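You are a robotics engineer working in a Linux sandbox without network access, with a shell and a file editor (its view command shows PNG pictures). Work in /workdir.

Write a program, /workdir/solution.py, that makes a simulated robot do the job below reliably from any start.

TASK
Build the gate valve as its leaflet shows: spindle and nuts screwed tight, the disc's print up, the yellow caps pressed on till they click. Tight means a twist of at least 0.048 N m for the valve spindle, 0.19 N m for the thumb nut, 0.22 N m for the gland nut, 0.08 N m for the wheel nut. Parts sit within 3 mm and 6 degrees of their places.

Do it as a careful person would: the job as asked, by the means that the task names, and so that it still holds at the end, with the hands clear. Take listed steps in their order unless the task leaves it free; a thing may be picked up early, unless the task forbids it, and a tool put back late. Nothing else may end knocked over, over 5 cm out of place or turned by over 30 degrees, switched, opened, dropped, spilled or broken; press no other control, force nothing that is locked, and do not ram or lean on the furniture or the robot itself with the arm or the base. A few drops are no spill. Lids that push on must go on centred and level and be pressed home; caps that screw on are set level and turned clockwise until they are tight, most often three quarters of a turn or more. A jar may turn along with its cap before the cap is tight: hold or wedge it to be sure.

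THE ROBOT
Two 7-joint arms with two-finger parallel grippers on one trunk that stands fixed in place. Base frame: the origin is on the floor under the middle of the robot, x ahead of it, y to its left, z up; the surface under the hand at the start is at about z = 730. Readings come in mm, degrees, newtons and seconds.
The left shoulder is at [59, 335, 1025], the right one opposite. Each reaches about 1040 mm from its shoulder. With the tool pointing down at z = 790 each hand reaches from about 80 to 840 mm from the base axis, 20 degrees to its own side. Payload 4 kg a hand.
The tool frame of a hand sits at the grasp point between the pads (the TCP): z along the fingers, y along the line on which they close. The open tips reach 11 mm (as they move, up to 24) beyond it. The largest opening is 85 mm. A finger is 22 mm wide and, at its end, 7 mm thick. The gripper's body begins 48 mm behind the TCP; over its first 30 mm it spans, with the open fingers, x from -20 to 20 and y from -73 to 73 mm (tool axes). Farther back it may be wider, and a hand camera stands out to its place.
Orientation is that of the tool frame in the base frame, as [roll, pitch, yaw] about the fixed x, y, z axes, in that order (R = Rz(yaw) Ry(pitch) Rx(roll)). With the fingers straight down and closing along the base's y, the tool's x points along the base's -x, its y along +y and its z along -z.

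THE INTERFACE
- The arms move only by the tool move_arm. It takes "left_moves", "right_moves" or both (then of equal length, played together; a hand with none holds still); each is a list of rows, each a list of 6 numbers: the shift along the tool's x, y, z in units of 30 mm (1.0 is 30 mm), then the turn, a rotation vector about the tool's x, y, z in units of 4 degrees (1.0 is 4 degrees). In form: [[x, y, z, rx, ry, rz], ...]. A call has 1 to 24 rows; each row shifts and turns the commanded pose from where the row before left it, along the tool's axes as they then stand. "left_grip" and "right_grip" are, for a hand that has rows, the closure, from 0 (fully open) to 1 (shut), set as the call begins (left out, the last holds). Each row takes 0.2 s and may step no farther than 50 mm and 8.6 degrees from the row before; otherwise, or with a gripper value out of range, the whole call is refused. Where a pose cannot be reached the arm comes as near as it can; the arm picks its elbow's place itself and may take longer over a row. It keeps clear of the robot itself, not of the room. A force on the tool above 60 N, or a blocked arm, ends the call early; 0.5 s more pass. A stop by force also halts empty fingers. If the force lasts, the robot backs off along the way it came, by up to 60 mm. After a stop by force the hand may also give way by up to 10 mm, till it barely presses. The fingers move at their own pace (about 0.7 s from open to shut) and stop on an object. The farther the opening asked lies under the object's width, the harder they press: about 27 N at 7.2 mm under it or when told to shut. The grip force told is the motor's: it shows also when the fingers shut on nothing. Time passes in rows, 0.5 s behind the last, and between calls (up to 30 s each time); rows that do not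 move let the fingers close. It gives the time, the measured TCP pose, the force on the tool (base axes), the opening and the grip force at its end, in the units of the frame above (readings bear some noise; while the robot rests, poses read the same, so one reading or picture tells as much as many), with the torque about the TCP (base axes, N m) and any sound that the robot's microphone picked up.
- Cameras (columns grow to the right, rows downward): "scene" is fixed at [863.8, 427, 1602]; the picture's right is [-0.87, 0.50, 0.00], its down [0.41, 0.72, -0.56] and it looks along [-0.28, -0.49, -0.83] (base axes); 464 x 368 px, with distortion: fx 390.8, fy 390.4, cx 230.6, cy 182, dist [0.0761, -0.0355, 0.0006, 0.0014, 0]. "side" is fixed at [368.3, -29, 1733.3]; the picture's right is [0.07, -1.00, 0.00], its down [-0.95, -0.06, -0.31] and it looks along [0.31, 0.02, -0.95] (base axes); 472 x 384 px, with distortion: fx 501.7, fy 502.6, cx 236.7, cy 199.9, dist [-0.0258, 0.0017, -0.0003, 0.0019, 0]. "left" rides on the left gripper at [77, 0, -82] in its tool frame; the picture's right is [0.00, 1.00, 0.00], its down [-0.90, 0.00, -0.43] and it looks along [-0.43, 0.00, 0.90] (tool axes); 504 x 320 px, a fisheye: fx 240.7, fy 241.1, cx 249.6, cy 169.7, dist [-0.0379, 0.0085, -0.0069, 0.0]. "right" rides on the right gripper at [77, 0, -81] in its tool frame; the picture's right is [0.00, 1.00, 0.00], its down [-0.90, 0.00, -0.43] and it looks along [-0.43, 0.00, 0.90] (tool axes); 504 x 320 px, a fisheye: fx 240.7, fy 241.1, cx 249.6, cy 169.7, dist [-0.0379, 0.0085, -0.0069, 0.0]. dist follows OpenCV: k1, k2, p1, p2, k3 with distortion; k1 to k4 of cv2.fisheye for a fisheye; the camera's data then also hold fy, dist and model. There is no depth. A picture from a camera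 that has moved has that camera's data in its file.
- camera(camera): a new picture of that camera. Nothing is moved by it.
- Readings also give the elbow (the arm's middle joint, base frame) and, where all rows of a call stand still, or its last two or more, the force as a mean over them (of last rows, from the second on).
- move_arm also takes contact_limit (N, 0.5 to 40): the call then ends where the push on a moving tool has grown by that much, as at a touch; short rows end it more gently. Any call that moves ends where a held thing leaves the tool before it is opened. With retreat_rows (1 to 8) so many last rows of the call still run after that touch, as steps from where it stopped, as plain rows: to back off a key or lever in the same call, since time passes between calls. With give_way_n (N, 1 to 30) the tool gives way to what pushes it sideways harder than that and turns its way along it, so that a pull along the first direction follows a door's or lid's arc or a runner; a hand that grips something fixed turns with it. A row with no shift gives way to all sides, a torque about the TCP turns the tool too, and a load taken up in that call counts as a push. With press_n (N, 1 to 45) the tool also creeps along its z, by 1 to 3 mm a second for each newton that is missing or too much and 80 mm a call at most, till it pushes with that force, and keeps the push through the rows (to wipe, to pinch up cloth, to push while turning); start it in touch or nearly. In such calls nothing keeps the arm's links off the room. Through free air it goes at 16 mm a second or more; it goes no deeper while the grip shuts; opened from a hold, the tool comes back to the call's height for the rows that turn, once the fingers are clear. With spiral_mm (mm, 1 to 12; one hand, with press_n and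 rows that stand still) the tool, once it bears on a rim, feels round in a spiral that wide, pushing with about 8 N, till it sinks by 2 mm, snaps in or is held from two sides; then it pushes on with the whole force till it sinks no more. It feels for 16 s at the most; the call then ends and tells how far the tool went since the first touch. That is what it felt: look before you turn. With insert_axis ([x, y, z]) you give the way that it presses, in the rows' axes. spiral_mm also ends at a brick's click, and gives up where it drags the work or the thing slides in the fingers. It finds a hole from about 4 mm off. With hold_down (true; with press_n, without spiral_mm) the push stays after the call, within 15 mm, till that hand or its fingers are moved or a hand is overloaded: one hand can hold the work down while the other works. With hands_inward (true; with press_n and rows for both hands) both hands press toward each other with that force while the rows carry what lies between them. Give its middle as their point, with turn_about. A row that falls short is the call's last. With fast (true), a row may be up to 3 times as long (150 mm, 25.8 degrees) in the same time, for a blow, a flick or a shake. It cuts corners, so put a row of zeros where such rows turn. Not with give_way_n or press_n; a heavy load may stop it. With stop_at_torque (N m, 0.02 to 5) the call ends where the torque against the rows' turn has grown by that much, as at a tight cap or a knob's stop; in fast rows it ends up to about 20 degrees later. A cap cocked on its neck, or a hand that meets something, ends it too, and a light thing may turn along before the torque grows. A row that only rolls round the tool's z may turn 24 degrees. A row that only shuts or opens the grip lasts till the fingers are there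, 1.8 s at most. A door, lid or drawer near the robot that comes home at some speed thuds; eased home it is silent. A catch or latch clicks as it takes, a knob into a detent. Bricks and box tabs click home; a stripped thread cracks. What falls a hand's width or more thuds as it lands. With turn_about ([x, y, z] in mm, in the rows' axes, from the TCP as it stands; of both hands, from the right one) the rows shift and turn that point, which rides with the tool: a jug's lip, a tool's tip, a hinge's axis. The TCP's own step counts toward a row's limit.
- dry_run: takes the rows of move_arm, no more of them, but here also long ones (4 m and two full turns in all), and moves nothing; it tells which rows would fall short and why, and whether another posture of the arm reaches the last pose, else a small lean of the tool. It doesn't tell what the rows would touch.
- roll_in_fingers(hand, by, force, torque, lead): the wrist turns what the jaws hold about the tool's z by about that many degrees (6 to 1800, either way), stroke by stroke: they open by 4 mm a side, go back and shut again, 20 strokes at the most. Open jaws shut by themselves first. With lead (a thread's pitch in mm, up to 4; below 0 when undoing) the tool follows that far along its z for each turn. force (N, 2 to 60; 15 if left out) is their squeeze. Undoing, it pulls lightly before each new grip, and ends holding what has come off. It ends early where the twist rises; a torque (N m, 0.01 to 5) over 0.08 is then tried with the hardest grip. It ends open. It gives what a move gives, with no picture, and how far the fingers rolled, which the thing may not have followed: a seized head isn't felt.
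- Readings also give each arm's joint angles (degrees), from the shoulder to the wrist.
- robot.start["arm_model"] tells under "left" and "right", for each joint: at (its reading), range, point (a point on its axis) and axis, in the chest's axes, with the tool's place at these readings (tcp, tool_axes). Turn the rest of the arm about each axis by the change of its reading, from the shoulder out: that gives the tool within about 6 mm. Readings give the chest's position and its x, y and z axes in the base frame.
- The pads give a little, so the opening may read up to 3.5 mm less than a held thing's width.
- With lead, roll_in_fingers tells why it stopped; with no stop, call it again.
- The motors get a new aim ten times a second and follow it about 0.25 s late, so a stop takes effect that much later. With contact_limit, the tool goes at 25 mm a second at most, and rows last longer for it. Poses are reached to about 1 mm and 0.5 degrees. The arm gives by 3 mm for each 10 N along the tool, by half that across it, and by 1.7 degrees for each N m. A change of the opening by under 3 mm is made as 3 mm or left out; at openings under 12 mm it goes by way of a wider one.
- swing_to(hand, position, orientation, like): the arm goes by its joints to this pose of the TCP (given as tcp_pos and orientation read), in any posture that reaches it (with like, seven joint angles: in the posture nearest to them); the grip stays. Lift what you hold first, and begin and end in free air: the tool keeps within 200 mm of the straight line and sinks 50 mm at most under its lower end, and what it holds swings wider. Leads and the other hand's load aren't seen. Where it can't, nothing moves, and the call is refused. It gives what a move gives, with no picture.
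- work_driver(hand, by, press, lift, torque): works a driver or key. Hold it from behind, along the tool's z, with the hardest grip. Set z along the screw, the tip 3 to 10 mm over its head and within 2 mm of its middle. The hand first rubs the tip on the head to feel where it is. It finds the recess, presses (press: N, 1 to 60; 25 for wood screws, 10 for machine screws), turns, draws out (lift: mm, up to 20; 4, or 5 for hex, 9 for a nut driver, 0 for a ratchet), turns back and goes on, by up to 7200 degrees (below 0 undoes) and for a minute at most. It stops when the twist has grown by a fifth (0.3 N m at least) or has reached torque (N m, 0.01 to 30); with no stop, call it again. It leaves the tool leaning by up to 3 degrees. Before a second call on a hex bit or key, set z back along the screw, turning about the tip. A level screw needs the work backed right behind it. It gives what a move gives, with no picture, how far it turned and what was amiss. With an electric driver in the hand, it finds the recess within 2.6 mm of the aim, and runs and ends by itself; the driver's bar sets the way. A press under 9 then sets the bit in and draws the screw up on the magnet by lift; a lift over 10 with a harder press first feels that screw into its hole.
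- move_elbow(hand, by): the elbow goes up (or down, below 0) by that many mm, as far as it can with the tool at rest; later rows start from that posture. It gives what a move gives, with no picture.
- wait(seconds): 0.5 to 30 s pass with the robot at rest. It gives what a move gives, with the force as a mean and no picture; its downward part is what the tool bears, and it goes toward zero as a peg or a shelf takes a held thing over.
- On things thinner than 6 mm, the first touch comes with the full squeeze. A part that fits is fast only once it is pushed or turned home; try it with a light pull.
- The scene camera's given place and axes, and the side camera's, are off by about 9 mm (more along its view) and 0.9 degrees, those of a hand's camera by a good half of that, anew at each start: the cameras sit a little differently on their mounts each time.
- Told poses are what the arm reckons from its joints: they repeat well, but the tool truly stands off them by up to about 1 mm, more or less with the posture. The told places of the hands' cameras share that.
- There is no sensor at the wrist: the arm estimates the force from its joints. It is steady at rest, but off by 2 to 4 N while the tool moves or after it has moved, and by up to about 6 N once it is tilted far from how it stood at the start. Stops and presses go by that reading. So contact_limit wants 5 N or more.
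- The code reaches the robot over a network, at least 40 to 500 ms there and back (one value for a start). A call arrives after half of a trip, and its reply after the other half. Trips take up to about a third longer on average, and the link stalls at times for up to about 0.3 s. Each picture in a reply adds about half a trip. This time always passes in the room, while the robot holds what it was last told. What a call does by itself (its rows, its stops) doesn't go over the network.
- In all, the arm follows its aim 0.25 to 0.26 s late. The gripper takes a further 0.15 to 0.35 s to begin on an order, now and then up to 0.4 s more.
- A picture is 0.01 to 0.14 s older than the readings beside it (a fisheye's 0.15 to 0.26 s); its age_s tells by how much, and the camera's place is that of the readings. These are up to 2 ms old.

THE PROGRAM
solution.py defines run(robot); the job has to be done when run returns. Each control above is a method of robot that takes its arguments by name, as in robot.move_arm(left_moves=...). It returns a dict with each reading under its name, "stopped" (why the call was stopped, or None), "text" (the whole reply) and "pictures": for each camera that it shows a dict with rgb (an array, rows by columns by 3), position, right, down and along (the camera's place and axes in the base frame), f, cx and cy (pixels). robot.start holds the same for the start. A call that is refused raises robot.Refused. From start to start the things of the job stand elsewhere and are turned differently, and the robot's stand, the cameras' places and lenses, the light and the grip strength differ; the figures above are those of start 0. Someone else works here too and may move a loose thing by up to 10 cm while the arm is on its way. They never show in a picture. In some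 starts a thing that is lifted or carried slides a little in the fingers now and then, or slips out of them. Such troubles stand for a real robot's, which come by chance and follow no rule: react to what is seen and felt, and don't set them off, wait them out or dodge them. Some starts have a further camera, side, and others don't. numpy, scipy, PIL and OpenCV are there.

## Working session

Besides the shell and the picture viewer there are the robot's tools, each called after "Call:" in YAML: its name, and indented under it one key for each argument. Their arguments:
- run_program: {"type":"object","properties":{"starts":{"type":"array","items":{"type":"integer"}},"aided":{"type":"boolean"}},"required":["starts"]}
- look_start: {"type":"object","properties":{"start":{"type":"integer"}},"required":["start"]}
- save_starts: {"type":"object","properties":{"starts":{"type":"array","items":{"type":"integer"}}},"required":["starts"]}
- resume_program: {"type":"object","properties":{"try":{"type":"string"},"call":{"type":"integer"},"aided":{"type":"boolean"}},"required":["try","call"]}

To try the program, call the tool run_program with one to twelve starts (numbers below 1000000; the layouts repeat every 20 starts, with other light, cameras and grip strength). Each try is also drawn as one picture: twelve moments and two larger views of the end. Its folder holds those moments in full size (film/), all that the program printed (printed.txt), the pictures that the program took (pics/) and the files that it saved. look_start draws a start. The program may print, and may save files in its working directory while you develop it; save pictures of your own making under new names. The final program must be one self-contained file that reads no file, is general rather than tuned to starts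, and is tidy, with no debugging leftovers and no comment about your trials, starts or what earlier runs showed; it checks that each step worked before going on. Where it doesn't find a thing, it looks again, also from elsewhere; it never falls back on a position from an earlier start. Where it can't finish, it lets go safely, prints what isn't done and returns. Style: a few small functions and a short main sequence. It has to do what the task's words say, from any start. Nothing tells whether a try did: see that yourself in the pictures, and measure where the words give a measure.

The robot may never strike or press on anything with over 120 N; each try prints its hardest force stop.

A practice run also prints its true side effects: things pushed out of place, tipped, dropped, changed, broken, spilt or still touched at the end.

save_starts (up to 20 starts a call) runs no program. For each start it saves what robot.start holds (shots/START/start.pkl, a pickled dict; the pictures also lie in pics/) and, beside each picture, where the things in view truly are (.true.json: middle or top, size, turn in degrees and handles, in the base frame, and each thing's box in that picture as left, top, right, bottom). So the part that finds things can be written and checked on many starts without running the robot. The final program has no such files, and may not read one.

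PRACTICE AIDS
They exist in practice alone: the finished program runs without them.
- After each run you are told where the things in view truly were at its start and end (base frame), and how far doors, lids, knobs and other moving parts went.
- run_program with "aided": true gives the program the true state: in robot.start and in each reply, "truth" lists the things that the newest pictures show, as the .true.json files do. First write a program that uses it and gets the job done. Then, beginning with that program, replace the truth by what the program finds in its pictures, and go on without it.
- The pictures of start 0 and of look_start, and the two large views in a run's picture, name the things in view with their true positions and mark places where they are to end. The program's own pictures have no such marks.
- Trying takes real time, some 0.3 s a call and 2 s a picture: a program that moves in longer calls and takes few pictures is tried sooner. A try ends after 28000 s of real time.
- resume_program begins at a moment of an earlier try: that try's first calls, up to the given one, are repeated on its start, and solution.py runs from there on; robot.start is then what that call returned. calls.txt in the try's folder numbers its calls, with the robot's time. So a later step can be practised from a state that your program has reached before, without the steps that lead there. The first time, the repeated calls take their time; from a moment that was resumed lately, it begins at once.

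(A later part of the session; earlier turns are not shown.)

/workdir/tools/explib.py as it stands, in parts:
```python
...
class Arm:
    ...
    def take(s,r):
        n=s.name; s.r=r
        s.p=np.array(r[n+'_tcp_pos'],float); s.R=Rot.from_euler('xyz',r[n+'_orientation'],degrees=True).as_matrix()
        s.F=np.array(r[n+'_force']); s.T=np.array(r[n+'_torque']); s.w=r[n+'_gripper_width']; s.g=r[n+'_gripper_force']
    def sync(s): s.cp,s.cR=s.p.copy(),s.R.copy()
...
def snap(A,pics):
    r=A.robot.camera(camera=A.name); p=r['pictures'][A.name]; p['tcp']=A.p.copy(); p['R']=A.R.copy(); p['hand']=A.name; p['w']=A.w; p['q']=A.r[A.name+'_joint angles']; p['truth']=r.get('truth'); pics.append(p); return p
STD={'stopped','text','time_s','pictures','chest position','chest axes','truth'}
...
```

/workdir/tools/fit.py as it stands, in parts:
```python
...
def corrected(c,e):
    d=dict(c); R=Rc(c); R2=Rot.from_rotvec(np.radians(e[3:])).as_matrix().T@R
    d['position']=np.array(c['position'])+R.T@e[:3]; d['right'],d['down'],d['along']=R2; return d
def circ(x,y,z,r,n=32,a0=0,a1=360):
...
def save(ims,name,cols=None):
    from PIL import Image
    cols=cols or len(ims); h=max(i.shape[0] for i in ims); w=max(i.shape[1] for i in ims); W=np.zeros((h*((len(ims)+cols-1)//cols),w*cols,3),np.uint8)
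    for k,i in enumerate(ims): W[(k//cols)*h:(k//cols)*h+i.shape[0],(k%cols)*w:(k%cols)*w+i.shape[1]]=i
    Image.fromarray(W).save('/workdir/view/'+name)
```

View /workdir/view/m.png

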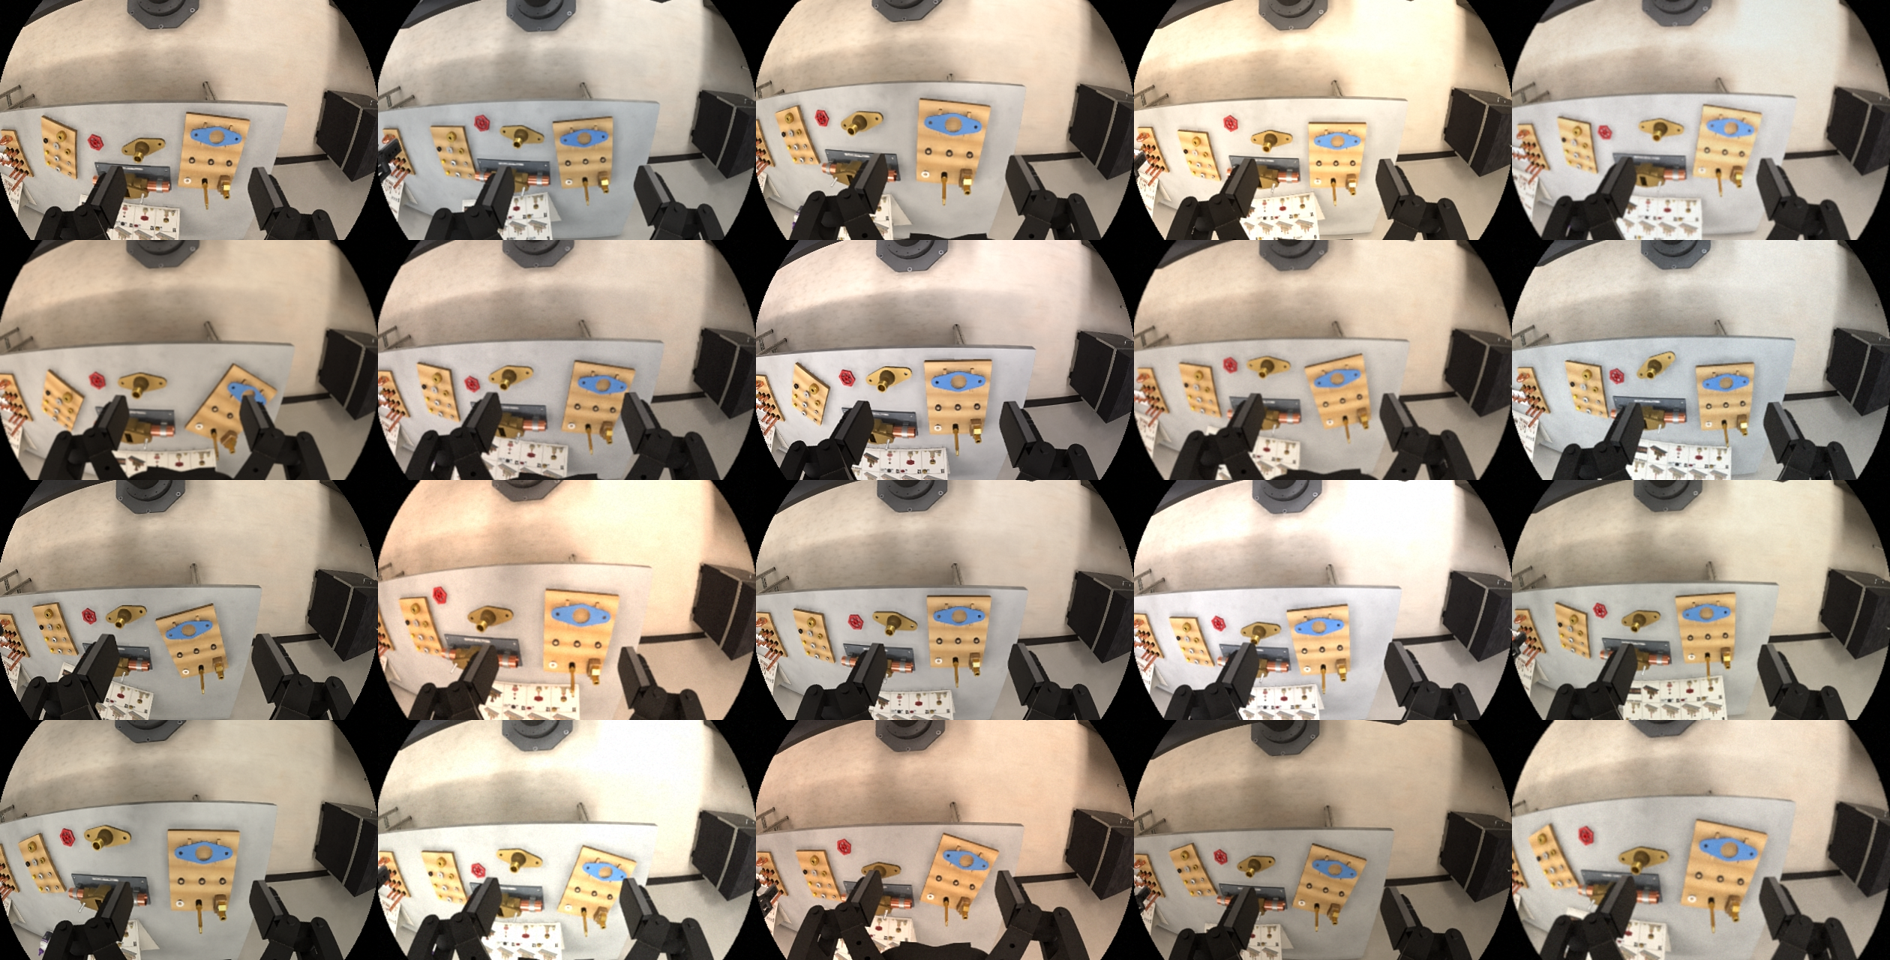

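```bash
mkdir -p /workdir/src && cd /workdir/src && cat > a_geom.py <<'E'
"""Builds the gate valve of the leaflet.

The hand cameras find every part by fitting its edges, and are calibrated on the same edges at the start.
The valve stands beyond the reach of an upright hand, so the hands lean forward by just so much that each
camera looks straight down on what its fingers hold. Units: mm, degrees, newtons. A pose is (x, y, z, yaw).
"""
from dataclasses import dataclass

import cv2
import numpy as np
from scipy.optimize import least_squares
from scipy.spatial.transform import Rotation

TABLE, TRAY_TOP = 730.0, 748.0
LEAN = 38.0                                   # of the tool, from the vertical
PINCH = np.array([-4.5, 0.0, 19.5])           # where the pads hold a part, in the tool frame
UP = np.array([0.0, 0.0, 1.0])


class Trouble(Exception):
    """A step that could not be done."""


# ---------------------------------------------------------------- shapes

def rz(angle):
    return Rotation.from_euler('z', angle, degrees=True).as_matrix()


def attitude(heading, lean=LEAN):
    """The tool's axes when it leans toward this heading, with the camera on top."""
    return rz(heading) @ Rotation.from_euler('y', -lean, degrees=True).as_matrix() @ np.diag([1.0, -1, -1])


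def arc(radius, z, y=0.0, start=0.0, end=360.0, count=None):
    """Outlines are rows of a point and the edge's direction there."""
    count = count or int(np.clip(3 * radius, 16, 40))
    a = np.radians(start + (np.arange(count) + 0.5) / count * (end - start))
    return np.c_[radius * np.cos(a), y + radius * np.sin(a), np.full(count, z), -np.sin(a), np.cos(a), np.zeros(count)]


def line(p, q, count):
    p, q = np.array(p, float), np.array(q, float)
    along = np.linspace(0.12, 0.88, count)[:, None]
    return np.c_[p + (q - p) * along, np.tile((q - p) / np.linalg.norm(q - p), (count, 1))]


def polygon(corners, z, count):
    return np.vstack([line((*p, z), (*q, z), count) for p, q in zip(corners, corners[1:] + corners[:1])])


def rectangle(half_x, half_y, z, count):
    return polygon([(half_x, half_y), (-half_x, half_y), (-half_x, -half_y), (half_x, -half_y)], z, count)


def placed(outline, pose):
    turn = rz(pose[3])
    return np.c_[outline[:, :3] @ turn.T + pose[:3], outline[:, 3:] @ turn.T]


def lozenge(z, hole=None, waist=29.1, end=15.0, stud=54.0):
    """The outline that flange, gasket and bonnet share."""
    a = np.arccos((waist - end) / stud)
    half = [arc(end, z, stud, 90 - np.degrees(a), 90 + np.degrees(a), 10)]
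    for side in (1, -1):
        out = np.array([side * np.sin(a), np.cos(a), 0])
        half.append(line(out * waist + [0, 0, z], out * end + [0, stud, z], 10))
    if hole:
        half.append(arc(hole, z, stud, count=12))
    half = np.vstack(half)
    return np.vstack([half, placed(half, (0, 0, 0, 180))])


def ring(outer, inner, z):
    return np.vstack([arc(outer, z), arc(inner, z)])


E
cat > c_vision.py <<'E'
# ---------------------------------------------------------------- seeing

class View:
    """A hand camera's picture. `mount` is the camera's error on its mount: a shift and a rotation vector."""

    def __init__(self, picture, camera_in_tool, opening, mount):
        self.lens = picture
        self.rgb = picture['rgb'].astype(np.float32)
        self.told = np.array(picture['position'], float), np.array([picture[k] for k in ('right', 'down', 'along')])
        self.tool_axes = self.told[1].T @ camera_in_tool[1]
        self.tcp = self.told[0] - self.tool_axes @ camera_in_tool[0]
        self.remount(mount)
        self.clear = self.clear_of_fingers(opening)

    def remount(self, mount):
        position, axes = self.told
        self.position = position + mount[:3] @ axes
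        self.axes = Rotation.from_rotvec(mount[3:], degrees=True).as_matrix().T @ axes

    def project(self, points):
        p = (points - self.position) @ self.axes.T
        r = np.maximum(np.hypot(p[:, 0], p[:, 1]), 1e-9)
        angle, lens = np.minimum(np.arctan2(r, p[:, 2]), 1.4), self.lens
        scale = angle * np.polyval([*lens['dist'][::-1], 1], angle ** 2) / r
        return np.c_[lens['f'] * p[:, 0] * scale + lens['cx'], lens['fy'] * p[:, 1] * scale + lens['cy']]

    def clear_of_fingers(self, opening):
        """The mask of the pixels that show the room."""
        mask = np.zeros(self.rgb.shape[:2], np.uint8)
        cv2.circle(mask, (int(self.lens['cx']), int(self.lens['cy'])), int(self.lens['f']), 1, -1)
        y, tip = opening / 2, finger_tip(opening)
        pad = [(y, tip), (y + 7.5, tip), (y, tip - 38), (y + 14, tip - 38)]
        links = [(y, tip - 38), (y + 16, tip - 30), (y + 36, tip - 48), (70, -65), (70, -90), (0, -90), (0, -45)]
        for side in (1, -1):
            for section, half in ((pad, 11.0), (links, 15.0)):
                corners = np.array([(x, side * b, c) for b, c in section for x in (half, -half)])
                pixels = self.project(corners @ self.tool_axes.T + self.tcp)
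                cv2.fillConvexPoly(mask, cv2.convexHull(pixels.round().astype(np.int32)), 0)
        return cv2.erode(mask, np.ones((5, 5)), borderValue=0)

    def sample(self, pixels, image=None):
        pixels = pixels.astype(np.float32)
        if image is None:
            return cv2.remap(self.rgb, pixels[..., 0], pixels[..., 1], cv2.INTER_CUBIC)
        return cv2.remap(image, pixels[..., 0], pixels[..., 1], cv2.INTER_NEAREST)

    def edges(self, outline, reach):
        """For each outline point the picture's edge within reach: pixel, normal, distance, weight, in sight."""
        at = self.project(outline[:, :3])
        along = self.project(outline[:, :3] + 0.1 * outline[:, 3:]) - at
        along /= np.linalg.norm(along, axis=1, keepdims=True) + 1e-12
        normal = along[:, ::-1] * [1, -1]
        steps = np.arange(-reach - 1.0, reach + 1.01, 0.25)
        rays = at[:, None] + normal[:, None] * steps[:, None]
        profile = sum(self.sample(rays + k * along[:, None]) for k in (-0.8, 0, 0.8)) / 3
        slope, steps = np.linalg.norm(profile[:, 6:] - profile[:, :-6], axis=2), steps[3:-3]
        peak = (slope[:, 1:-1] >= slope[:, :-2]) & (slope[:, 1:-1] > slope[:, 2:])
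        best = (peak * slope[:, 1:-1] * np.exp(-(steps[1:-1] / reach) ** 2)).argmax(1)
        rows = np.arange(len(at))
        before, top, after = (slope[rows, best + k] for k in range(3))
        distance = steps[best + 1] + 0.125 * (before - after) / np.minimum(before - 2 * top + after, -1e-6)
        in_sight = self.sample(at[None], self.clear)[0] > 0
        weight = np.minimum(top / 50, 1) * (top > 12) * peak[rows, best] * in_sight
        distance = np.where(weight > 0, distance, 0)
        return at + normal * distance[:, None], normal, distance, weight, in_sight

    def support(self, outline, within=0.9):
        """The share of the outline that the picture bears out; 0 if little of it is in sight."""
        _, _, distance, weight, in_sight = self.edges(outline, 2.0)
        return ((weight > 0) & (abs(distance) < within)).sum() / max(in_sight.sum(), 0.5 * len(outline))

    def edge_field(self, centre, cells, step, z):
        """Edge directions on the level z, seen from above, as complex numbers of the doubled angle."""
        x, y = np.meshgrid(*[c + step * np.arange(-cells, cells + 1) for c in centre[:2]], indexing='ij')
        pixels = self.project(np.c_[x.ravel(), y.ravel(), np.full(x.size, z)]).reshape(*x.shape, 2)
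        plan = self.sample(pixels)
        field = ((cv2.Sobel(plan, -1, 0, 1) + 1j * cv2.Sobel(plan, -1, 1, 0)) ** 2).sum(2)
        field *= self.sample(pixels, self.clear) / (abs(field) + 70.0 ** 2)
        return cv2.GaussianBlur(field.real, (0, 0), 0.9) + 1j * cv2.GaussianBlur(field.imag, (0, 0), 0.9)


def finger_tip(opening):
    return np.sqrt(57.5 ** 2 - (opening / 2 - 5.7) ** 2) - 33


def adjust(scene, start, reaches):
    """Moves the parameters till the (view, outline) pairs of scene(parameters) lie on the pictures' edges."""
    def misses(x):
        return np.concatenate([((view.project(outline[:, :3]) - pixel) * normal).sum(1) * weight
                               for (view, outline), (pixel, normal, _, weight, _) in zip(scene(x), found)]
                              + [0.03 * (x - start)])
    start = np.array(start, float)
    x = start
    for reach in reaches:
        found = [view.edges(outline, reach) for view, outline in scene(x)]
        x = x + least_squares(lambda d: misses(x + d), 0 * x, loss='cauchy', f_scale=max(0.3, reach / 6), max_nfev=6).x
    return x


def fit(views, outline, pose, free='xyw', reaches=(4, 2.5, 1.5)):
    """Refines a pose in x, y, z or yaw (w). Gives it with its support."""
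    chosen = np.eye(4)[['xyzw'.index(k) for k in free]]
    change = adjust(lambda d: [(v, placed(outline, pose + d @ chosen)) for v in views], np.zeros(len(free)), reaches)
    pose = pose + change @ chosen
    return pose, np.mean([v.support(placed(outline, pose)) for v in views])


def search(view, outline, pose, reach, swing=0.0, tries=3):
    """The best pose within reach and swing of this one, with its support."""
    pose = np.array(pose, float)
    step = 1.2 * np.linalg.norm(view.position - pose[:3] - outline[:, 2].mean() * UP) / view.lens['f']
    size = np.hypot(outline[:, 0], outline[:, 1]).max()
    span, margin = int(reach / step) + 1, int(size / step) + 2
    levels = (outline[:, 2] / 4).round()
    fields = {k: view.edge_field(pose, span + margin, step, pose[2] + outline[levels == k, 2].mean())
              for k in set(levels)}
    yaws = pose[3] + np.linspace(-swing, swing, 2 * int(np.ceil(np.radians(swing) * size / step / 2)) + 1)
    scores = np.zeros((len(yaws), 2 * span + 1, 2 * span + 1), np.float32)
    for score, yaw in zip(scores, yaws):
        for level, (x, y, _, tx, ty, _) in zip(levels, placed(outline, (0, 0, 0, yaw))):
            i, j = margin + round(x / step), margin + round(y / step)
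            score -= (fields[level][i:i + 2 * span + 1, j:j + 2 * span + 1] * complex(tx, -ty) ** 2).real
    results = []
    for _ in range(tries):
        k, i, j = np.unravel_index(scores.argmax(), scores.shape)
        guess = np.array([pose[0] + (i - span) * step, pose[1] + (j - span) * step, pose[2], yaws[k]])
        results.append(fit([view], outline, guess, 'xyw' if swing else 'xy', (3, 2, 1.5)))
        scores[:, max(i - 3, 0):i + 4, max(j - 3, 0):j + 4] = -np.inf
    return max(results, key=lambda result: result[1])


E
cat > b_parts.py <<'E'
# ---------------------------------------------------------------- the kit

@dataclass(eq=False)
class Part:
    """Heights count from the part's foot."""
    name: str
    outline: np.ndarray
    width: float                              # between the pads
    grip: float                               # the height at which it is held
    slot: tuple = None                        # its place on its tray
    foot: float = TABLE                       # its height as it lies ready
    swing: float = 0.0                        # half the turn after which it looks the same; 0 if round
    pose: np.ndarray = None                   # where it was last seen


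def hexagon(flat, z):
    return polygon([tuple(rz(30 + 60 * k)[:2, 0] * flat / np.cos(np.pi / 6)) for k in range(6)], z, 8)


def make_kit():
    left = [
        Part('wedge', ring(9.2, 5.2, 74), 18.5, 66, (83, 55), 747.5),
        Part('spindle', arc(3, 118), 10, 84, (85, -5), 748),
        Part('gasket', np.vstack([lozenge(3, 4.3), arc(20.4, 3)]), 58, 1.5, (-75, 0), 757, 90),
        Part('thrust washer', ring(11, 5.4, 3), 22, 1.5, (85, -58), 756),
        *[Part(f'packing ring {k + 1}', ring(9, 5.2, 6), 18, 4, (8, y), 754) for k, y in enumerate((-54, 0, 54))]]
    right = [
        *[Part(f'washer {k + 1}', ring(8.8, 4.4, 2), 17.6, 1.2, (x, 54), 756) for k, x in enumerate((30, 85))],
        *[Part(f'thumb nut {k + 1}', ring(12.5, 3.9, 14), 25, 10, (x, 0), 748) for k, x in enumerate((30, 85))],
        *[Part(f'cap {k + 1}', arc(7.5, 12), 15, 10, (x, -54), 748) for k, x in enumerate((30, 85))],
        Part('gland', ring(11.2, 5.1, 13), 22.5, 11.5, (-25, 54), 748),
        Part('gland nut', ring(16.5, 5.7, 21), 33, 14, (-80, 30), 748),
        Part('disc', ring(14, 3.3, 2), 28, 1.2, (-25, 0), 756),
        Part('wheel nut', arc(9.5, 12), 19, 9.5, (-25, -54), 748)]
    loose = [Part('bonnet', np.vstack([lozenge(8, 4.3), ring(13.2, 9.5, 65)]), 26.5, 55, swing=90),
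             Part('handwheel', hexagon(26, 9), 52, 9, swing=30)]
    return left, right, loose


BODY = np.vstack([lozenge(76, waist=29.4, end=15.3, stud=54.4), rectangle(20.5, 10, 76, 6), rectangle(50.2, 130.8, 5, 14)])
TRAY_RIMS = {'left': rectangle(124.7, 84.7, 0, 18), 'right': rectangle(109.7, 79.7, 0, 18)}


E
cat > /workdir/tools/tv1.py <<'E'
import sys,pickle,time
sys.path.insert(0,'/workdir/tools')
exec(''.join(open('/workdir/src/'+f).read() for f in('a_geom.py','b_parts.py','c_vision.py')))
import fit as F
np.set_printoptions(suppress=True,precision=2,linewidth=150)
def overlay(v,outs,s=2):
    im=v.rgb.astype(np.uint8).copy(); im[v.clear==0]=im[v.clear==0]//2+np.array([0,0,90],np.uint8)
    im=cv2.resize(im,None,fx=s,fy=s,interpolation=cv2.INTER_CUBIC)
    for o in outs:
        for u in v.project(o[:,:3]): cv2.circle(im,(int((u[0]+.5)*s),int((u[1]+.5)*s)),1,(0,255,0),-1)
    return im
L,R,loose=make_kit()
def tray(side,parts): return np.vstack([TRAY_RIMS[side]]+[placed(p.outline,(*p.slot,p.foot-748,0)) for p in parts if p.outline[:,2].max()<30])
ims=[]
for s in (1,5,7,8,10,14):
    P=pickle.load(open(f'/workdir/runs/012_start{s}/cal.pkl','rb')); st=pickle.load(open(f'/workdir/shots/{s}/start.pkl','rb'))
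    for side,sg,parts,idx,lo in(('left',1,L,range(6),loose[0]),('right',-1,R,range(6,12),loose[1])):
        if s==8 and sg<0: continue
        c=st['pictures'][side]; Rt=Rotation.from_euler('xyz',st[side+'_orientation'],degrees=True).as_matrix()
        cit=((c['position']-np.array(st[side+'_tcp_pos']))@Rt, np.array([c['right'],c['down'],c['along']])@Rt)
        V=[View(P[i],cit,P[i]['w'],np.zeros(6)) for i in idx]; t0=time.time()
        outs=[tray(side,parts),BODY,lo.outline]
        r=[search(V[0],outs[0],(665,sg*265,748,0),130,60),search(V[0],BODY,(735,-25,730,0),90,20),search(V[0],lo.outline,(595,40 if sg>0 else -110,730,0),140,lo.swing)]
        t1=time.time()
        def scene(x):
            for v in V: v.remount(x[:6])
            O=[placed(o,(*x[7+3*k:9+3*k],p[0][2]+x[6],x[9+3*k])) for k,(o,p) in enumerate(zip(outs,r))]
            return [(v,np.vstack(O)) for v in V]
        x=adjust(scene,np.r_[np.zeros(7),np.concatenate([p[0][[0,1,3]] for p in r])],(10,6,4,2.5,1.5,1.5))
        sc=scene(x)
        print(s,side,cit[0],[round(p[1],2) for p in r],x,np.array([v.support(o) for v,o in sc]),round(t1-t0,1),round(time.time()-t1,1))
        if s in(5,10): ims+=[overlay(sc[k][0],[sc[k][1]],1)[:,60:440] for k in(0,1,2,4,5)]
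F.save(ims,'m.png',5)
E
python3 /workdir/tools/tv1.py
```

```text
1 left [ 76.1   0.3 -81. ] [np.float64(0.85), np.float64(0.93), np.float64(0.95)] [ -5.69  -2.26  -0.01   0.38  -0.26  -0.23  -0.28 665.17 222.7    5.92 740.74 -19.    -0.02 592.15  30.74 -12.59] [0.88 0.69 0.69 0.86 0.55 0.78] 1.2 0.6
1 right [ 77.3   1.2 -80.8] [np.float64(0.89), np.float64(0.87), np.float64(0.56)] [   7.84    1.88    4.58   -0.12    0.3     0.15   -1.64  671.54 -247.52   -0.59  739.9   -19.43   -0.03  584.51   -9.29   40.14] [0.85 0.9  0.87 0.88 0.81 0.88] 1.1 0.5
5 left [ 76.2   0.7 -81.4] [np.float64(0.43), np.float64(0.66), np.float64(0.72)] [  4.85   0.85 -12.66  -0.36  -0.48   0.44  -0.43 689.43 275.5  -30.34 740.77 -20.63  -0.14 595.49  25.64   0.49] [0.89 0.86 0.74 0.81 0.69 0.84] 1.1 0.5
5 right [ 77.7   0.3 -81. ] [np.float64(0.72), np.float64(0.63), np.float64(0.92)] [   4.83    1.15   11.43    0.26    0.46    0.03   -1.47  687.39 -307.04  -37.87  738.41  -19.84    0.1   589.86 -112.77   28.29] [0.92 0.89 0.85 0.88 0.92 0.73] 1.0 0.7
7 left [ 76.26  -0.3  -81.03] [np.float64(0.77), np.float64(0.81), np.float64(0.97)] [  6.32   1.23   5.97   0.31  -0.19   0.36   0.46 644.97 232.58   0.86 740.26 -21.03  -0.12 567.58  42.84  11.53] [0.87 0.72 0.77 0.86 0.53 0.83] 1.1 0.5
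7 right [ 76.66   0.94 -81.03] [np.float64(0.91), np.float64(0.85), np.float64(0.79)] [   3.52    1.18    3.04    0.21    0.1     0.24   -1.02  655.15 -296.35  -34.69  740.05  -19.66    0.16  575.72  -92.37  -10.65] [0.87 0.91 0.87 0.97 0.75 0.88] 1.1 0.7
8 left [ 76.2   -0.26 -81.2 ] [np.float64(0.51), np.float64(0.76), np.float64(0.67)] [ -2.13   3.97  -7.33  -0.12   0.48  -0.33  -0.23 670.01 243.67  14.59 742.01 -18.64   0.74 566.47  20.18  -1.69] [0.81 0.8  0.66 0.78 0.56 0.45] 1.1 0.6
10 left [ 77.8  -0.  -81.5] [np.float64(0.55), np.float64(0.54), np.float64(0.86)] [  2.98   5.99  11.88  -0.21  -0.25   0.38  -0.04 677.9  260.08  16.67 739.4  -20.31  -0.12 568.85  50.3   13.04] [0.85 0.81 0.75 0.83 0.63 0.8 ] 1.2 0.8
10 right [ 76.7  -0.9 -80.9] [np.float64(0.83), np.float64(0.84), np.float64(0.96)] [  -6.62    2.35    6.67   -0.28   -0.29    0.17   -1.34  639.96 -276.32    4.26  740.23  -20.53    0.18  576.39  -83.92  -32.49] [0.9  0.85 0.85 0.86 0.69 0.89] 1.2 0.6
14 left [ 77.2   0.4 -81.4] [np.float64(0.81), np.float64(0.81), np.float64(0.95)] [  2.58  -3.16   0.74  -0.6   -0.13  -0.22  -0.18 643.29 234.87   4.41 739.11 -19.96  -0.1  602.53  22.15  12.15] [0.87 0.74 0.73 0.84 0.55 0.8 ] 1.2 0.6
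14 right [ 76.16  -0.8  -77.83] [np.float64(0.45), np.float64(0.55), np.float64(0.6)] [  -1.6     0.81  -15.35   -0.33   -0.35    0.2    -0.94  668.5  -292.21  -16.49  738.99  -21.2     0.02  602.33   27.66   24.01] [0.9  0.9  0.87 0.91 0.95 0.86] 1.2 0.6
```

View /workdir/view/m.png

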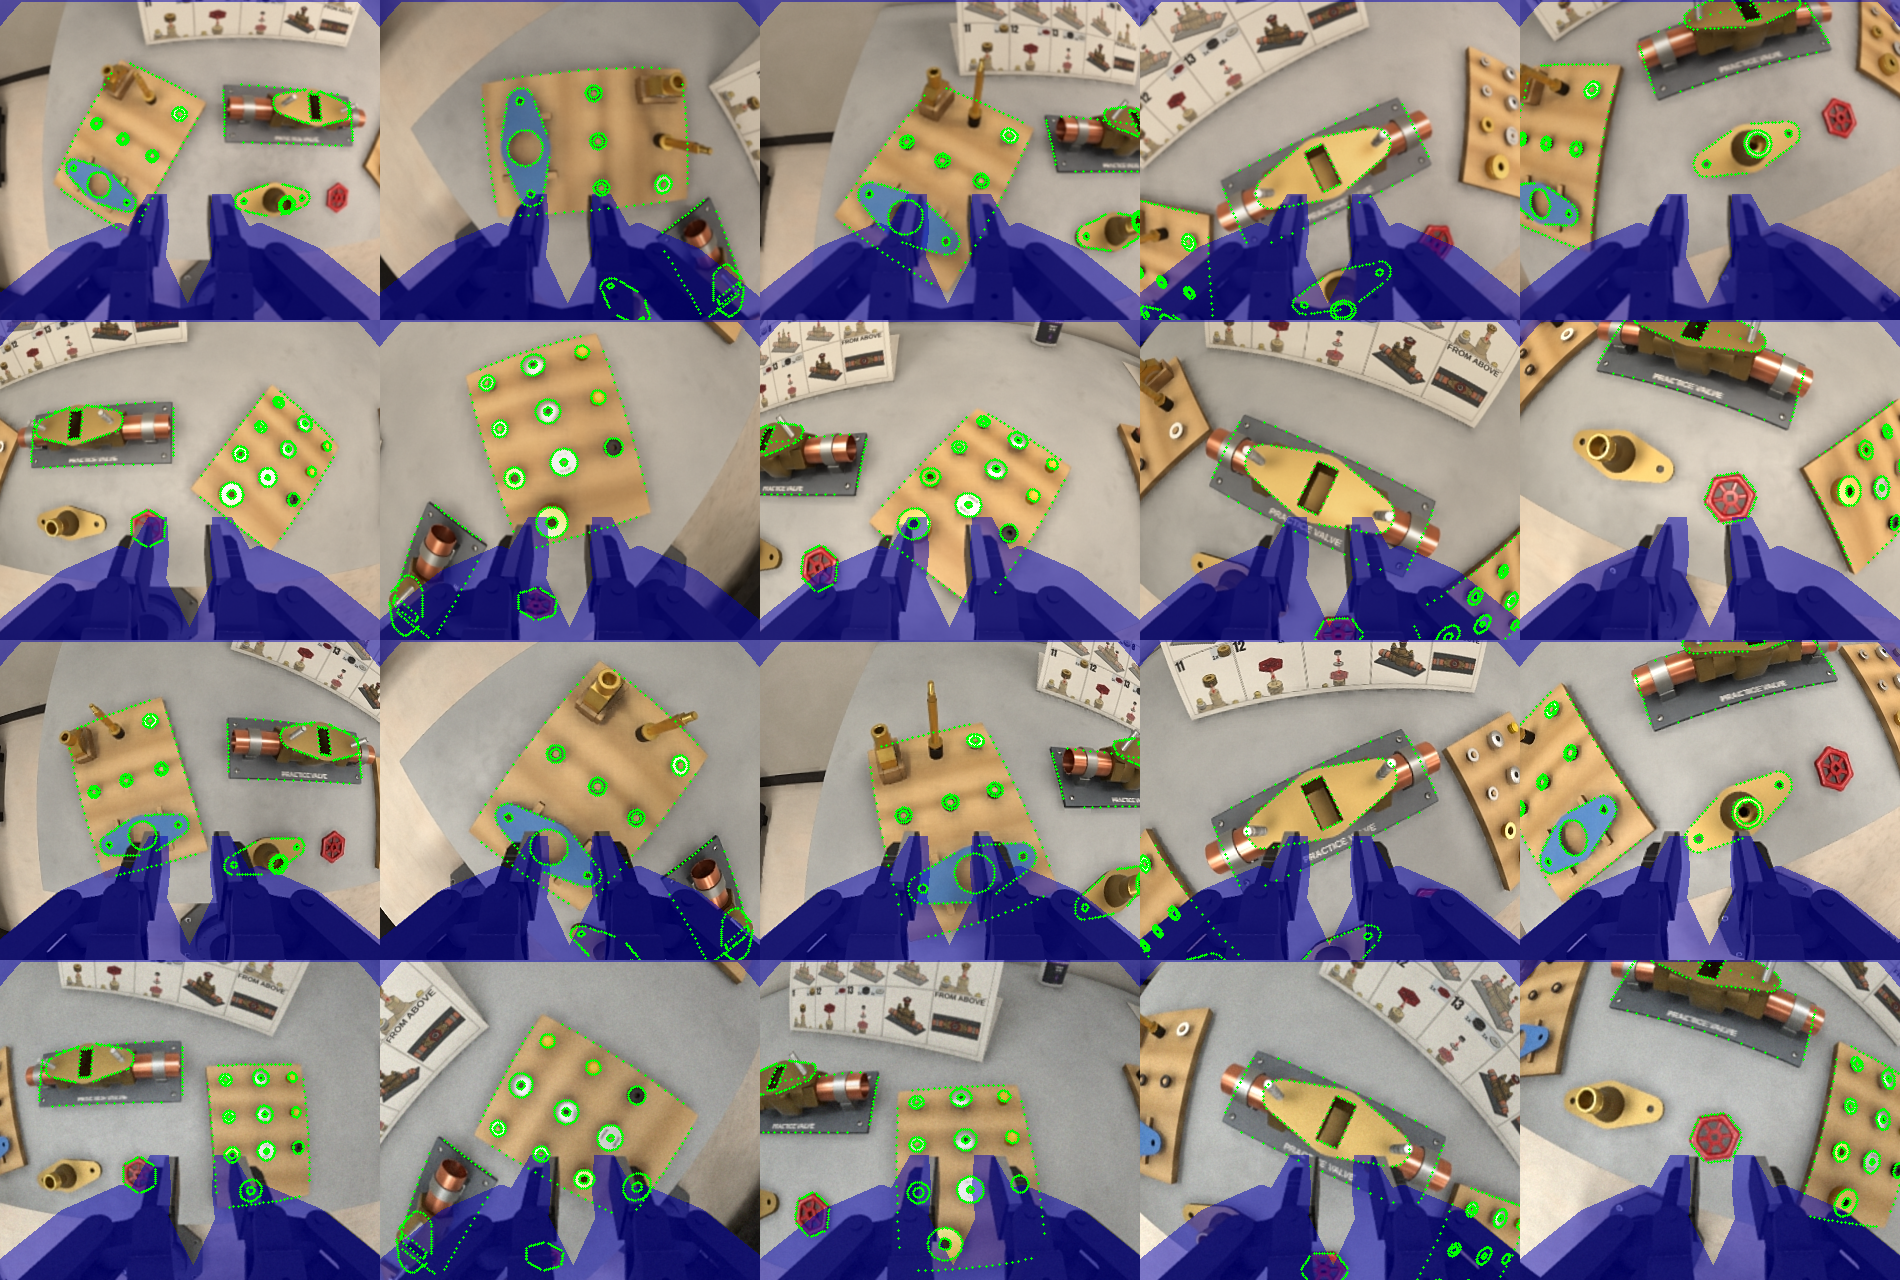

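```bash
cd /workdir; python3 - <<'E'
import pickle,numpy as np
for s in (1,5,7,10,14):
    P=pickle.load(open(f'/workdir/runs/012_start{s}/cal.pkl','rb'))
    print(s,*[(P[i]['tcp'].round(),np.round(P[i]['q']).astype(int)) for i in (0,6)])
for p in P: print(p['tcp'].round(),np.round(p['q']).astype(int))
E
```

```text
1 (array([ 618.,  170., 1004.]), array([ 29,  24,  12,  91,   5,  42, -22])) (array([ 618., -170., 1003.]), array([ 28,  24,  11,  90,   5,  43, -21]))
5 (array([ 618.,  170., 1003.]), array([ 28,  24,  11,  90,   4,  43, -21])) (array([ 617., -169., 1003.]), array([ 18,  24,  -3,  90,  14,  44, -29]))
7 (array([ 618.,  170., 1004.]), array([ 28,  23,  11,  90,   5,  43, -22])) (array([ 618., -170., 1003.]), array([ 28,  24,  11,  90,   5,  43, -22]))
10 (array([ 618.,  171., 1004.]), array([ 33,  24,  18,  91,   1,  43, -19])) (array([ 618., -169., 1004.]), array([ 30,  24,  13,  90,   5,  43, -22]))
14 (array([ 618.,  170., 1004.]), array([ 24,  23,   6,  91,   8,  43, -24])) (array([ 617., -170., 1003.]), array([ 23,  23,   4,  91,  10,  43, -26]))
[ 618.  170. 1004.] [ 24  23   6  91   8  43 -24]
[647. 262. 916.] [ 25  41  21  75   0  60 -65]
[583. 264. 903.] [ 46  33  45 135  20 -32 -38]
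[636. 296. 912.] [  8  40  29  84 131 -64 -76]
[699.  -6. 906.] [  57   55   59   76  115  -49 -142]
[559.  90. 904.] [  68   40   65  107  118  -41 -134]
[ 617. -170. 1003.] [ 23  23   4  91  10  43 -26]
[ 648. -262.  916.] [ 24  41  19  75   2  60 -66]
[ 583. -265.  903.] [ 46  33  46 135  22 -32 -40]
[ 636. -295.  913.] [  9  40  31  84 130 -65 -76]
[701. -43. 906.] [  54   53   59   81  112  -49 -134]
[558. -92. 903.] [  69   41   66  108  116  -42 -132]
```

```bash
cd /workdir/src && cat > d_arm.py <<'E'
# ---------------------------------------------------------------- moving

POSTURE = [30, 35, 10, 90, 0, 20, 0]          # joint angles with the elbow up and the wrist unwound
STILL = [[0.0] * 6]


def pinch_at(width):
    """The point between the pads, in the tool frame, that holds a part: just over their lowest corner."""
    return np.array([-6.0, 0.0, finger_tip(width) - 4.6])


class Arm:
    """One arm, steered by a point of its tool, with its camera and what it has measured in its own readings."""

    def __init__(self, robot, side):
        self.robot, self.side, self.sign = robot, side, 1 if side == 'left' else -1
        self.read(robot.start)
        self.aim = self.tcp, self.axes
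        self.point = pinch_at(20)
        self.mount = np.zeros(6)
        picture = robot.start['pictures'][side]
        self.camera_in_tool = ((picture['position'] - self.tcp) @ self.axes,
                               np.array([picture[k] for k in ('right', 'down', 'along')]) @ self.axes)

    def read(self, reply):
        self.reply = reply
        self.tcp, self.force, self.torque = (np.array(reply[f'{self.side}_{k}']) for k in ('tcp_pos', 'force', 'torque'))
        self.axes = Rotation.from_euler('xyz', reply[self.side + '_orientation'], degrees=True).as_matrix()
        self.opening = reply[self.side + '_gripper_width']

    @property
    def at(self):
        return self.tcp + self.axes @ self.point

    @property
    def heading(self):
        return np.degrees(np.arctan2(self.axes[0, 1], -self.axes[1, 1]))

    def rows_to(self, goal, axes=None, pace=45.0):
        """The rows that take the point straight to the goal, at `pace` mm a row."""
        tcp, begin = self.aim
        start = tcp + begin @ self.point
        turn = np.zeros(3) if axes is None else Rotation.from_matrix(begin.T @ axes).as_rotvec(degrees=True)
        count = int(np.ceil(max(np.linalg.norm(goal - start) / pace, np.linalg.norm(turn) / 8.4, 1)))
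        rows = []
        for share in np.arange(1, count + 1) / count:
            axes = begin @ Rotation.from_rotvec(turn * share, degrees=True).as_matrix()
            tcp = start + (goal - start) * share - axes @ self.point
            rows.append([*((tcp - self.aim[0]) @ self.aim[1] / 30).tolist(), *(turn / count / 4).tolist()])
            self.aim = tcp, axes
        return rows

    def play(self, rows, opening=None, **how):
        """Plays rows, and gives why they were stopped, if they were."""
        if opening is not None:
            how[self.side + '_grip'] = float(np.clip(1 - opening / 85, 0, 1))
        for first in range(0, len(rows), 24):
            self.read(self.robot.move_arm(**{self.side + '_moves': rows[first:first + 24]}, **how))
            if self.reply['stopped']:
                break
        tcp, axes = self.aim
        lost = self.reply['stopped'] or 'press_n' in how or np.linalg.norm(self.tcp - tcp) > 2.5
        trust = 1.0 if lost else 0.4
        off = Rotation.from_matrix(self.axes @ axes.T).as_rotvec()
        self.aim = tcp + trust * (self.tcp - tcp), Rotation.from_rotvec(trust * off).as_matrix() @ axes
        return self.reply['stopped']

    def move(self, goal, axes=None, pace=45.0, **how):
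        return self.play(self.rows_to(np.array(goal, float), axes, pace), **how)

    def grip(self, opening):
        return self.play(STILL, opening)

    def swing(self, goal, axes):
        """Goes through free air by the joints, which keeps the wrist from winding up."""
        tcp = np.array(goal, float) - axes @ self.point
        angles = Rotation.from_matrix(axes).as_euler('xyz', degrees=True)
        try:
            self.read(self.robot.swing_to(hand=self.side, position=tcp.tolist(), orientation=angles.tolist(), like=POSTURE))
            self.aim = (self.tcp, self.axes) if self.reply['stopped'] else (tcp, axes)
        except self.robot.Refused:
            self.move(goal, axes)

    def look(self):
        picture = self.robot.camera(camera=self.side)['pictures'][self.side]
        return View(picture, self.camera_in_tool, self.opening, self.mount)

    def look_at(self, target, distance, heading, lean):
        """A picture with the target a little over its middle, clear of the fingers."""
        axes = attitude(heading, lean)
        position, camera_axes = self.camera_in_tool
        sight = axes @ (camera_axes[2] - 0.15 * camera_axes[1])
        self.swing(np.array(target[:3]) - distance * sight + axes @ (self.point - position), axes)
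        self.play(STILL)
        return self.look()


E
cat > /workdir/tools/dev.py <<'E'
"""development harness: loads the sources, logs calls, keeps pictures and checkpoints"""
import sys,pickle,time,glob,os,types
import numpy as np
def load():
    m=types.ModuleType('valve'); sys.modules['valve']=m
    exec(compile(''.join(open(f).read() for f in sorted(glob.glob('/workdir/src/?_*.py'))),'valve.py','exec'),m.__dict__); return m
np.set_printoptions(suppress=True,precision=2,linewidth=170)
def odd(r): return [l[:230] for l in r['text'].split('\n') if l and not l.startswith(('left','right','chest','time'))]
class Spy:
    def __init__(s,robot,n0=0): s.r=robot; s.start=robot.start; s.Refused=robot.Refused; s.n=n0; s.t=robot.start.get('time_s',0); s.log=open('log.txt','w',buffering=1); s.truth=None
    def __getattr__(s,k):
        if k.startswith('__'): raise AttributeError(k)
        f=getattr(s.r,k)
        def call(**a):
            try: r=f(**a)
            except s.Refused as e: s.n+=1; print(s.n,'REFUSED',k,str(e)[:200]); raise
            s.n+=1; s.t=r.get('time_s',s.t)
            if 'truth' in r: s.truth=r['truth']
            h=a.get('hand') or ('left' if 'left_moves' in a else 'right')
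            if k!='camera':
                g=lambda q,n=1:' '.join(f'{v:.{n}f}' for v in r[h+'_'+q])
                opt={q:(round(v,2) if isinstance(v,float) else v) for q,v in a.items() if q not in('left_moves','right_moves','hand','position','orientation','like','insert_axis')}
                print(s.n,f"t{s.t:.1f}",k,h,len(a.get(h+'_moves',[])),opt,'p',g('tcp_pos'),'o',g('orientation'),'F',g('force'),'T',g('torque',2),'w',r[h+'_gripper_width'],'g',r[h+'_gripper_force'],'q',g('joint angles',0),*odd(r),file=s.log)
            else: print(s.n,'camera',a['camera'],file=s.log)
            return r
        return call
def keep(m,robot):
    """saves every view as v###.pkl"""
    look=m.Arm.look
    def spy(arm):
        v=look(arm); v.n=robot.n; pickle.dump(dict(pic=v.lens,cit=arm.camera_in_tool,w=arm.opening,mount=arm.mount,side=arm.side),open(f'v{robot.n:04d}.pkl','wb')); return v
    m.Arm.look=spy
def view(m,path,mount=None):
    d=pickle.load(open(path,'rb')); return m.View(d['pic'],d['cit'],d['w'],d['mount'] if mount is None else mount)
def overlay(v,outs,s=2,at=None,half=60,mask=False,text=None):
    import cv2
    im=v.rgb.astype(np.uint8).copy()
    if mask: im[v.clear==0]=im[v.clear==0]//2+np.array([0,0,90],np.uint8)
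    im=cv2.resize(im,None,fx=s,fy=s,interpolation=cv2.INTER_CUBIC)
    for o in outs:
        for u in v.project(o[:,:3]): cv2.circle(im,(int((u[0]+.5)*s),int((u[1]+.5)*s)),1,(0,255,0),-1)
    if at is not None:
        u=v.project(np.array([at[:3]],float))[0]; im=cv2.getRectSubPix(im,(2*half*s,2*half*s),(float((u[0]+.5)*s),float((u[1]+.5)*s)))
    if text: cv2.putText(im,text,(2,12),0,0.45,(255,0,255),1)
    return im
def save(ims,name='m.png',cols=None):
    from PIL import Image
    cols=cols or len(ims); h=max(i.shape[0] for i in ims); w=max(i.shape[1] for i in ims); W=np.zeros((h*((len(ims)+cols-1)//cols),w*cols,3),np.uint8)
    for k,i in enumerate(ims): W[(k//cols)*h:(k//cols)*h+i.shape[0],(k%cols)*w:(k%cols)*w+i.shape[1]]=i
    Image.fromarray(W).save('/workdir/view/'+name)
E
sed -i '/^PINCH/d' a_geom.py
cat > /workdir/solution.py <<'E'
import sys; sys.path.insert(0,'/workdir/tools')
import dev, pickle; m=dev.load(); globals().update({k:v for k,v in m.__dict__.items() if not k.startswith('__')})
def run(robot):
    robot=dev.Spy(robot); dev.keep(m,robot)
    L,R,loose=make_kit(); arms=[Arm(robot,'left'),Arm(robot,'right')]; out=[]
    def tray(side,parts): return np.vstack([TRAY_RIMS[side]]+[placed(p.outline,(*p.slot,p.foot-748,0)) for p in parts if p.outline[:,2].max()<30])
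    for A in arms:
        A.grip(50); A.swing([520,A.sign*340,1000],attitude(0))
    for A,parts,lo in zip(arms,(L,R),loose):
        sg=A.sign; outs=[tray(A.side,parts),BODY,lo.outline]
        V=[A.look_at((660,sg*265,748),330,0,30)]
        t=search(V[0],outs[0],(660,sg*265,748,0),130,60)
        V+=[A.look_at(t[0],230,sg*60,25),A.look_at(t[0],230,-sg*70,35),A.look_at((740,-20,770),260,-sg*25,30)]
        b=search(V[-1],BODY,(740,-20,730,0),70,15)
        V+=[A.look_at((600,40 if sg>0 else -110,730),280,-sg*20,25)]
        l=search(V[-1],lo.outline,(600,40 if sg>0 else -110,730,0),90,lo.swing)
        V+=[A.look_at(b[0]+[0,0,76,0],170,-sg*75,45)]
        r=[t,b,l]
        def scene(x):
            for v in V: v.remount(x[:6])
            O=[placed(o,(*x[7+3*k:9+3*k],p[0][2]+x[6],x[9+3*k])) for k,(o,p) in enumerate(zip(outs,r))]
            return [(v,np.vstack(O)) for v in V]
        x=adjust(scene,np.r_[np.zeros(7),np.concatenate([p[0][[0,1,3]] for p in r])],(10,6,4,2.5,1.5,1.5))
        A.mount=x[:6]; print(A.side,[round(float(p[1]),2) for p in r],x,robot.t)
        T=np.array([x[7],x[8],748+x[6],x[9]]); lo.pose=np.array([x[13],x[14],730+x[6],x[15]])
        for p in parts+[lo]:
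            if p.slot: p.pose=np.r_[T[:3]+rz(T[3])@[*p.slot,p.foot-748],T[3]]
            if p.name in('packing ring 2','packing ring 3','washer 2','thumb nut 2','cap 2'): continue
            A.point=pinch_at(p.width); A.grip(p.width+16)
            hd=p.pose[3]-90 if p.name=='gasket' else -sg*25
            top=p.pose[:3]+UP*(p.outline[:,2].max()+18)
            A.swing([*top[:2],max(top[2],920)],attitude(hd)); A.move(top); A.play(STILL); v=A.look(); out.append((p.name,v.n,p.pose)); A.move([*top[:2],920])
        A.swing([520,A.sign*340,1000],attitude(0))
    pickle.dump(out,open('out.pkl','wb')); print(robot.t)
E
```

```text
(no output)
```

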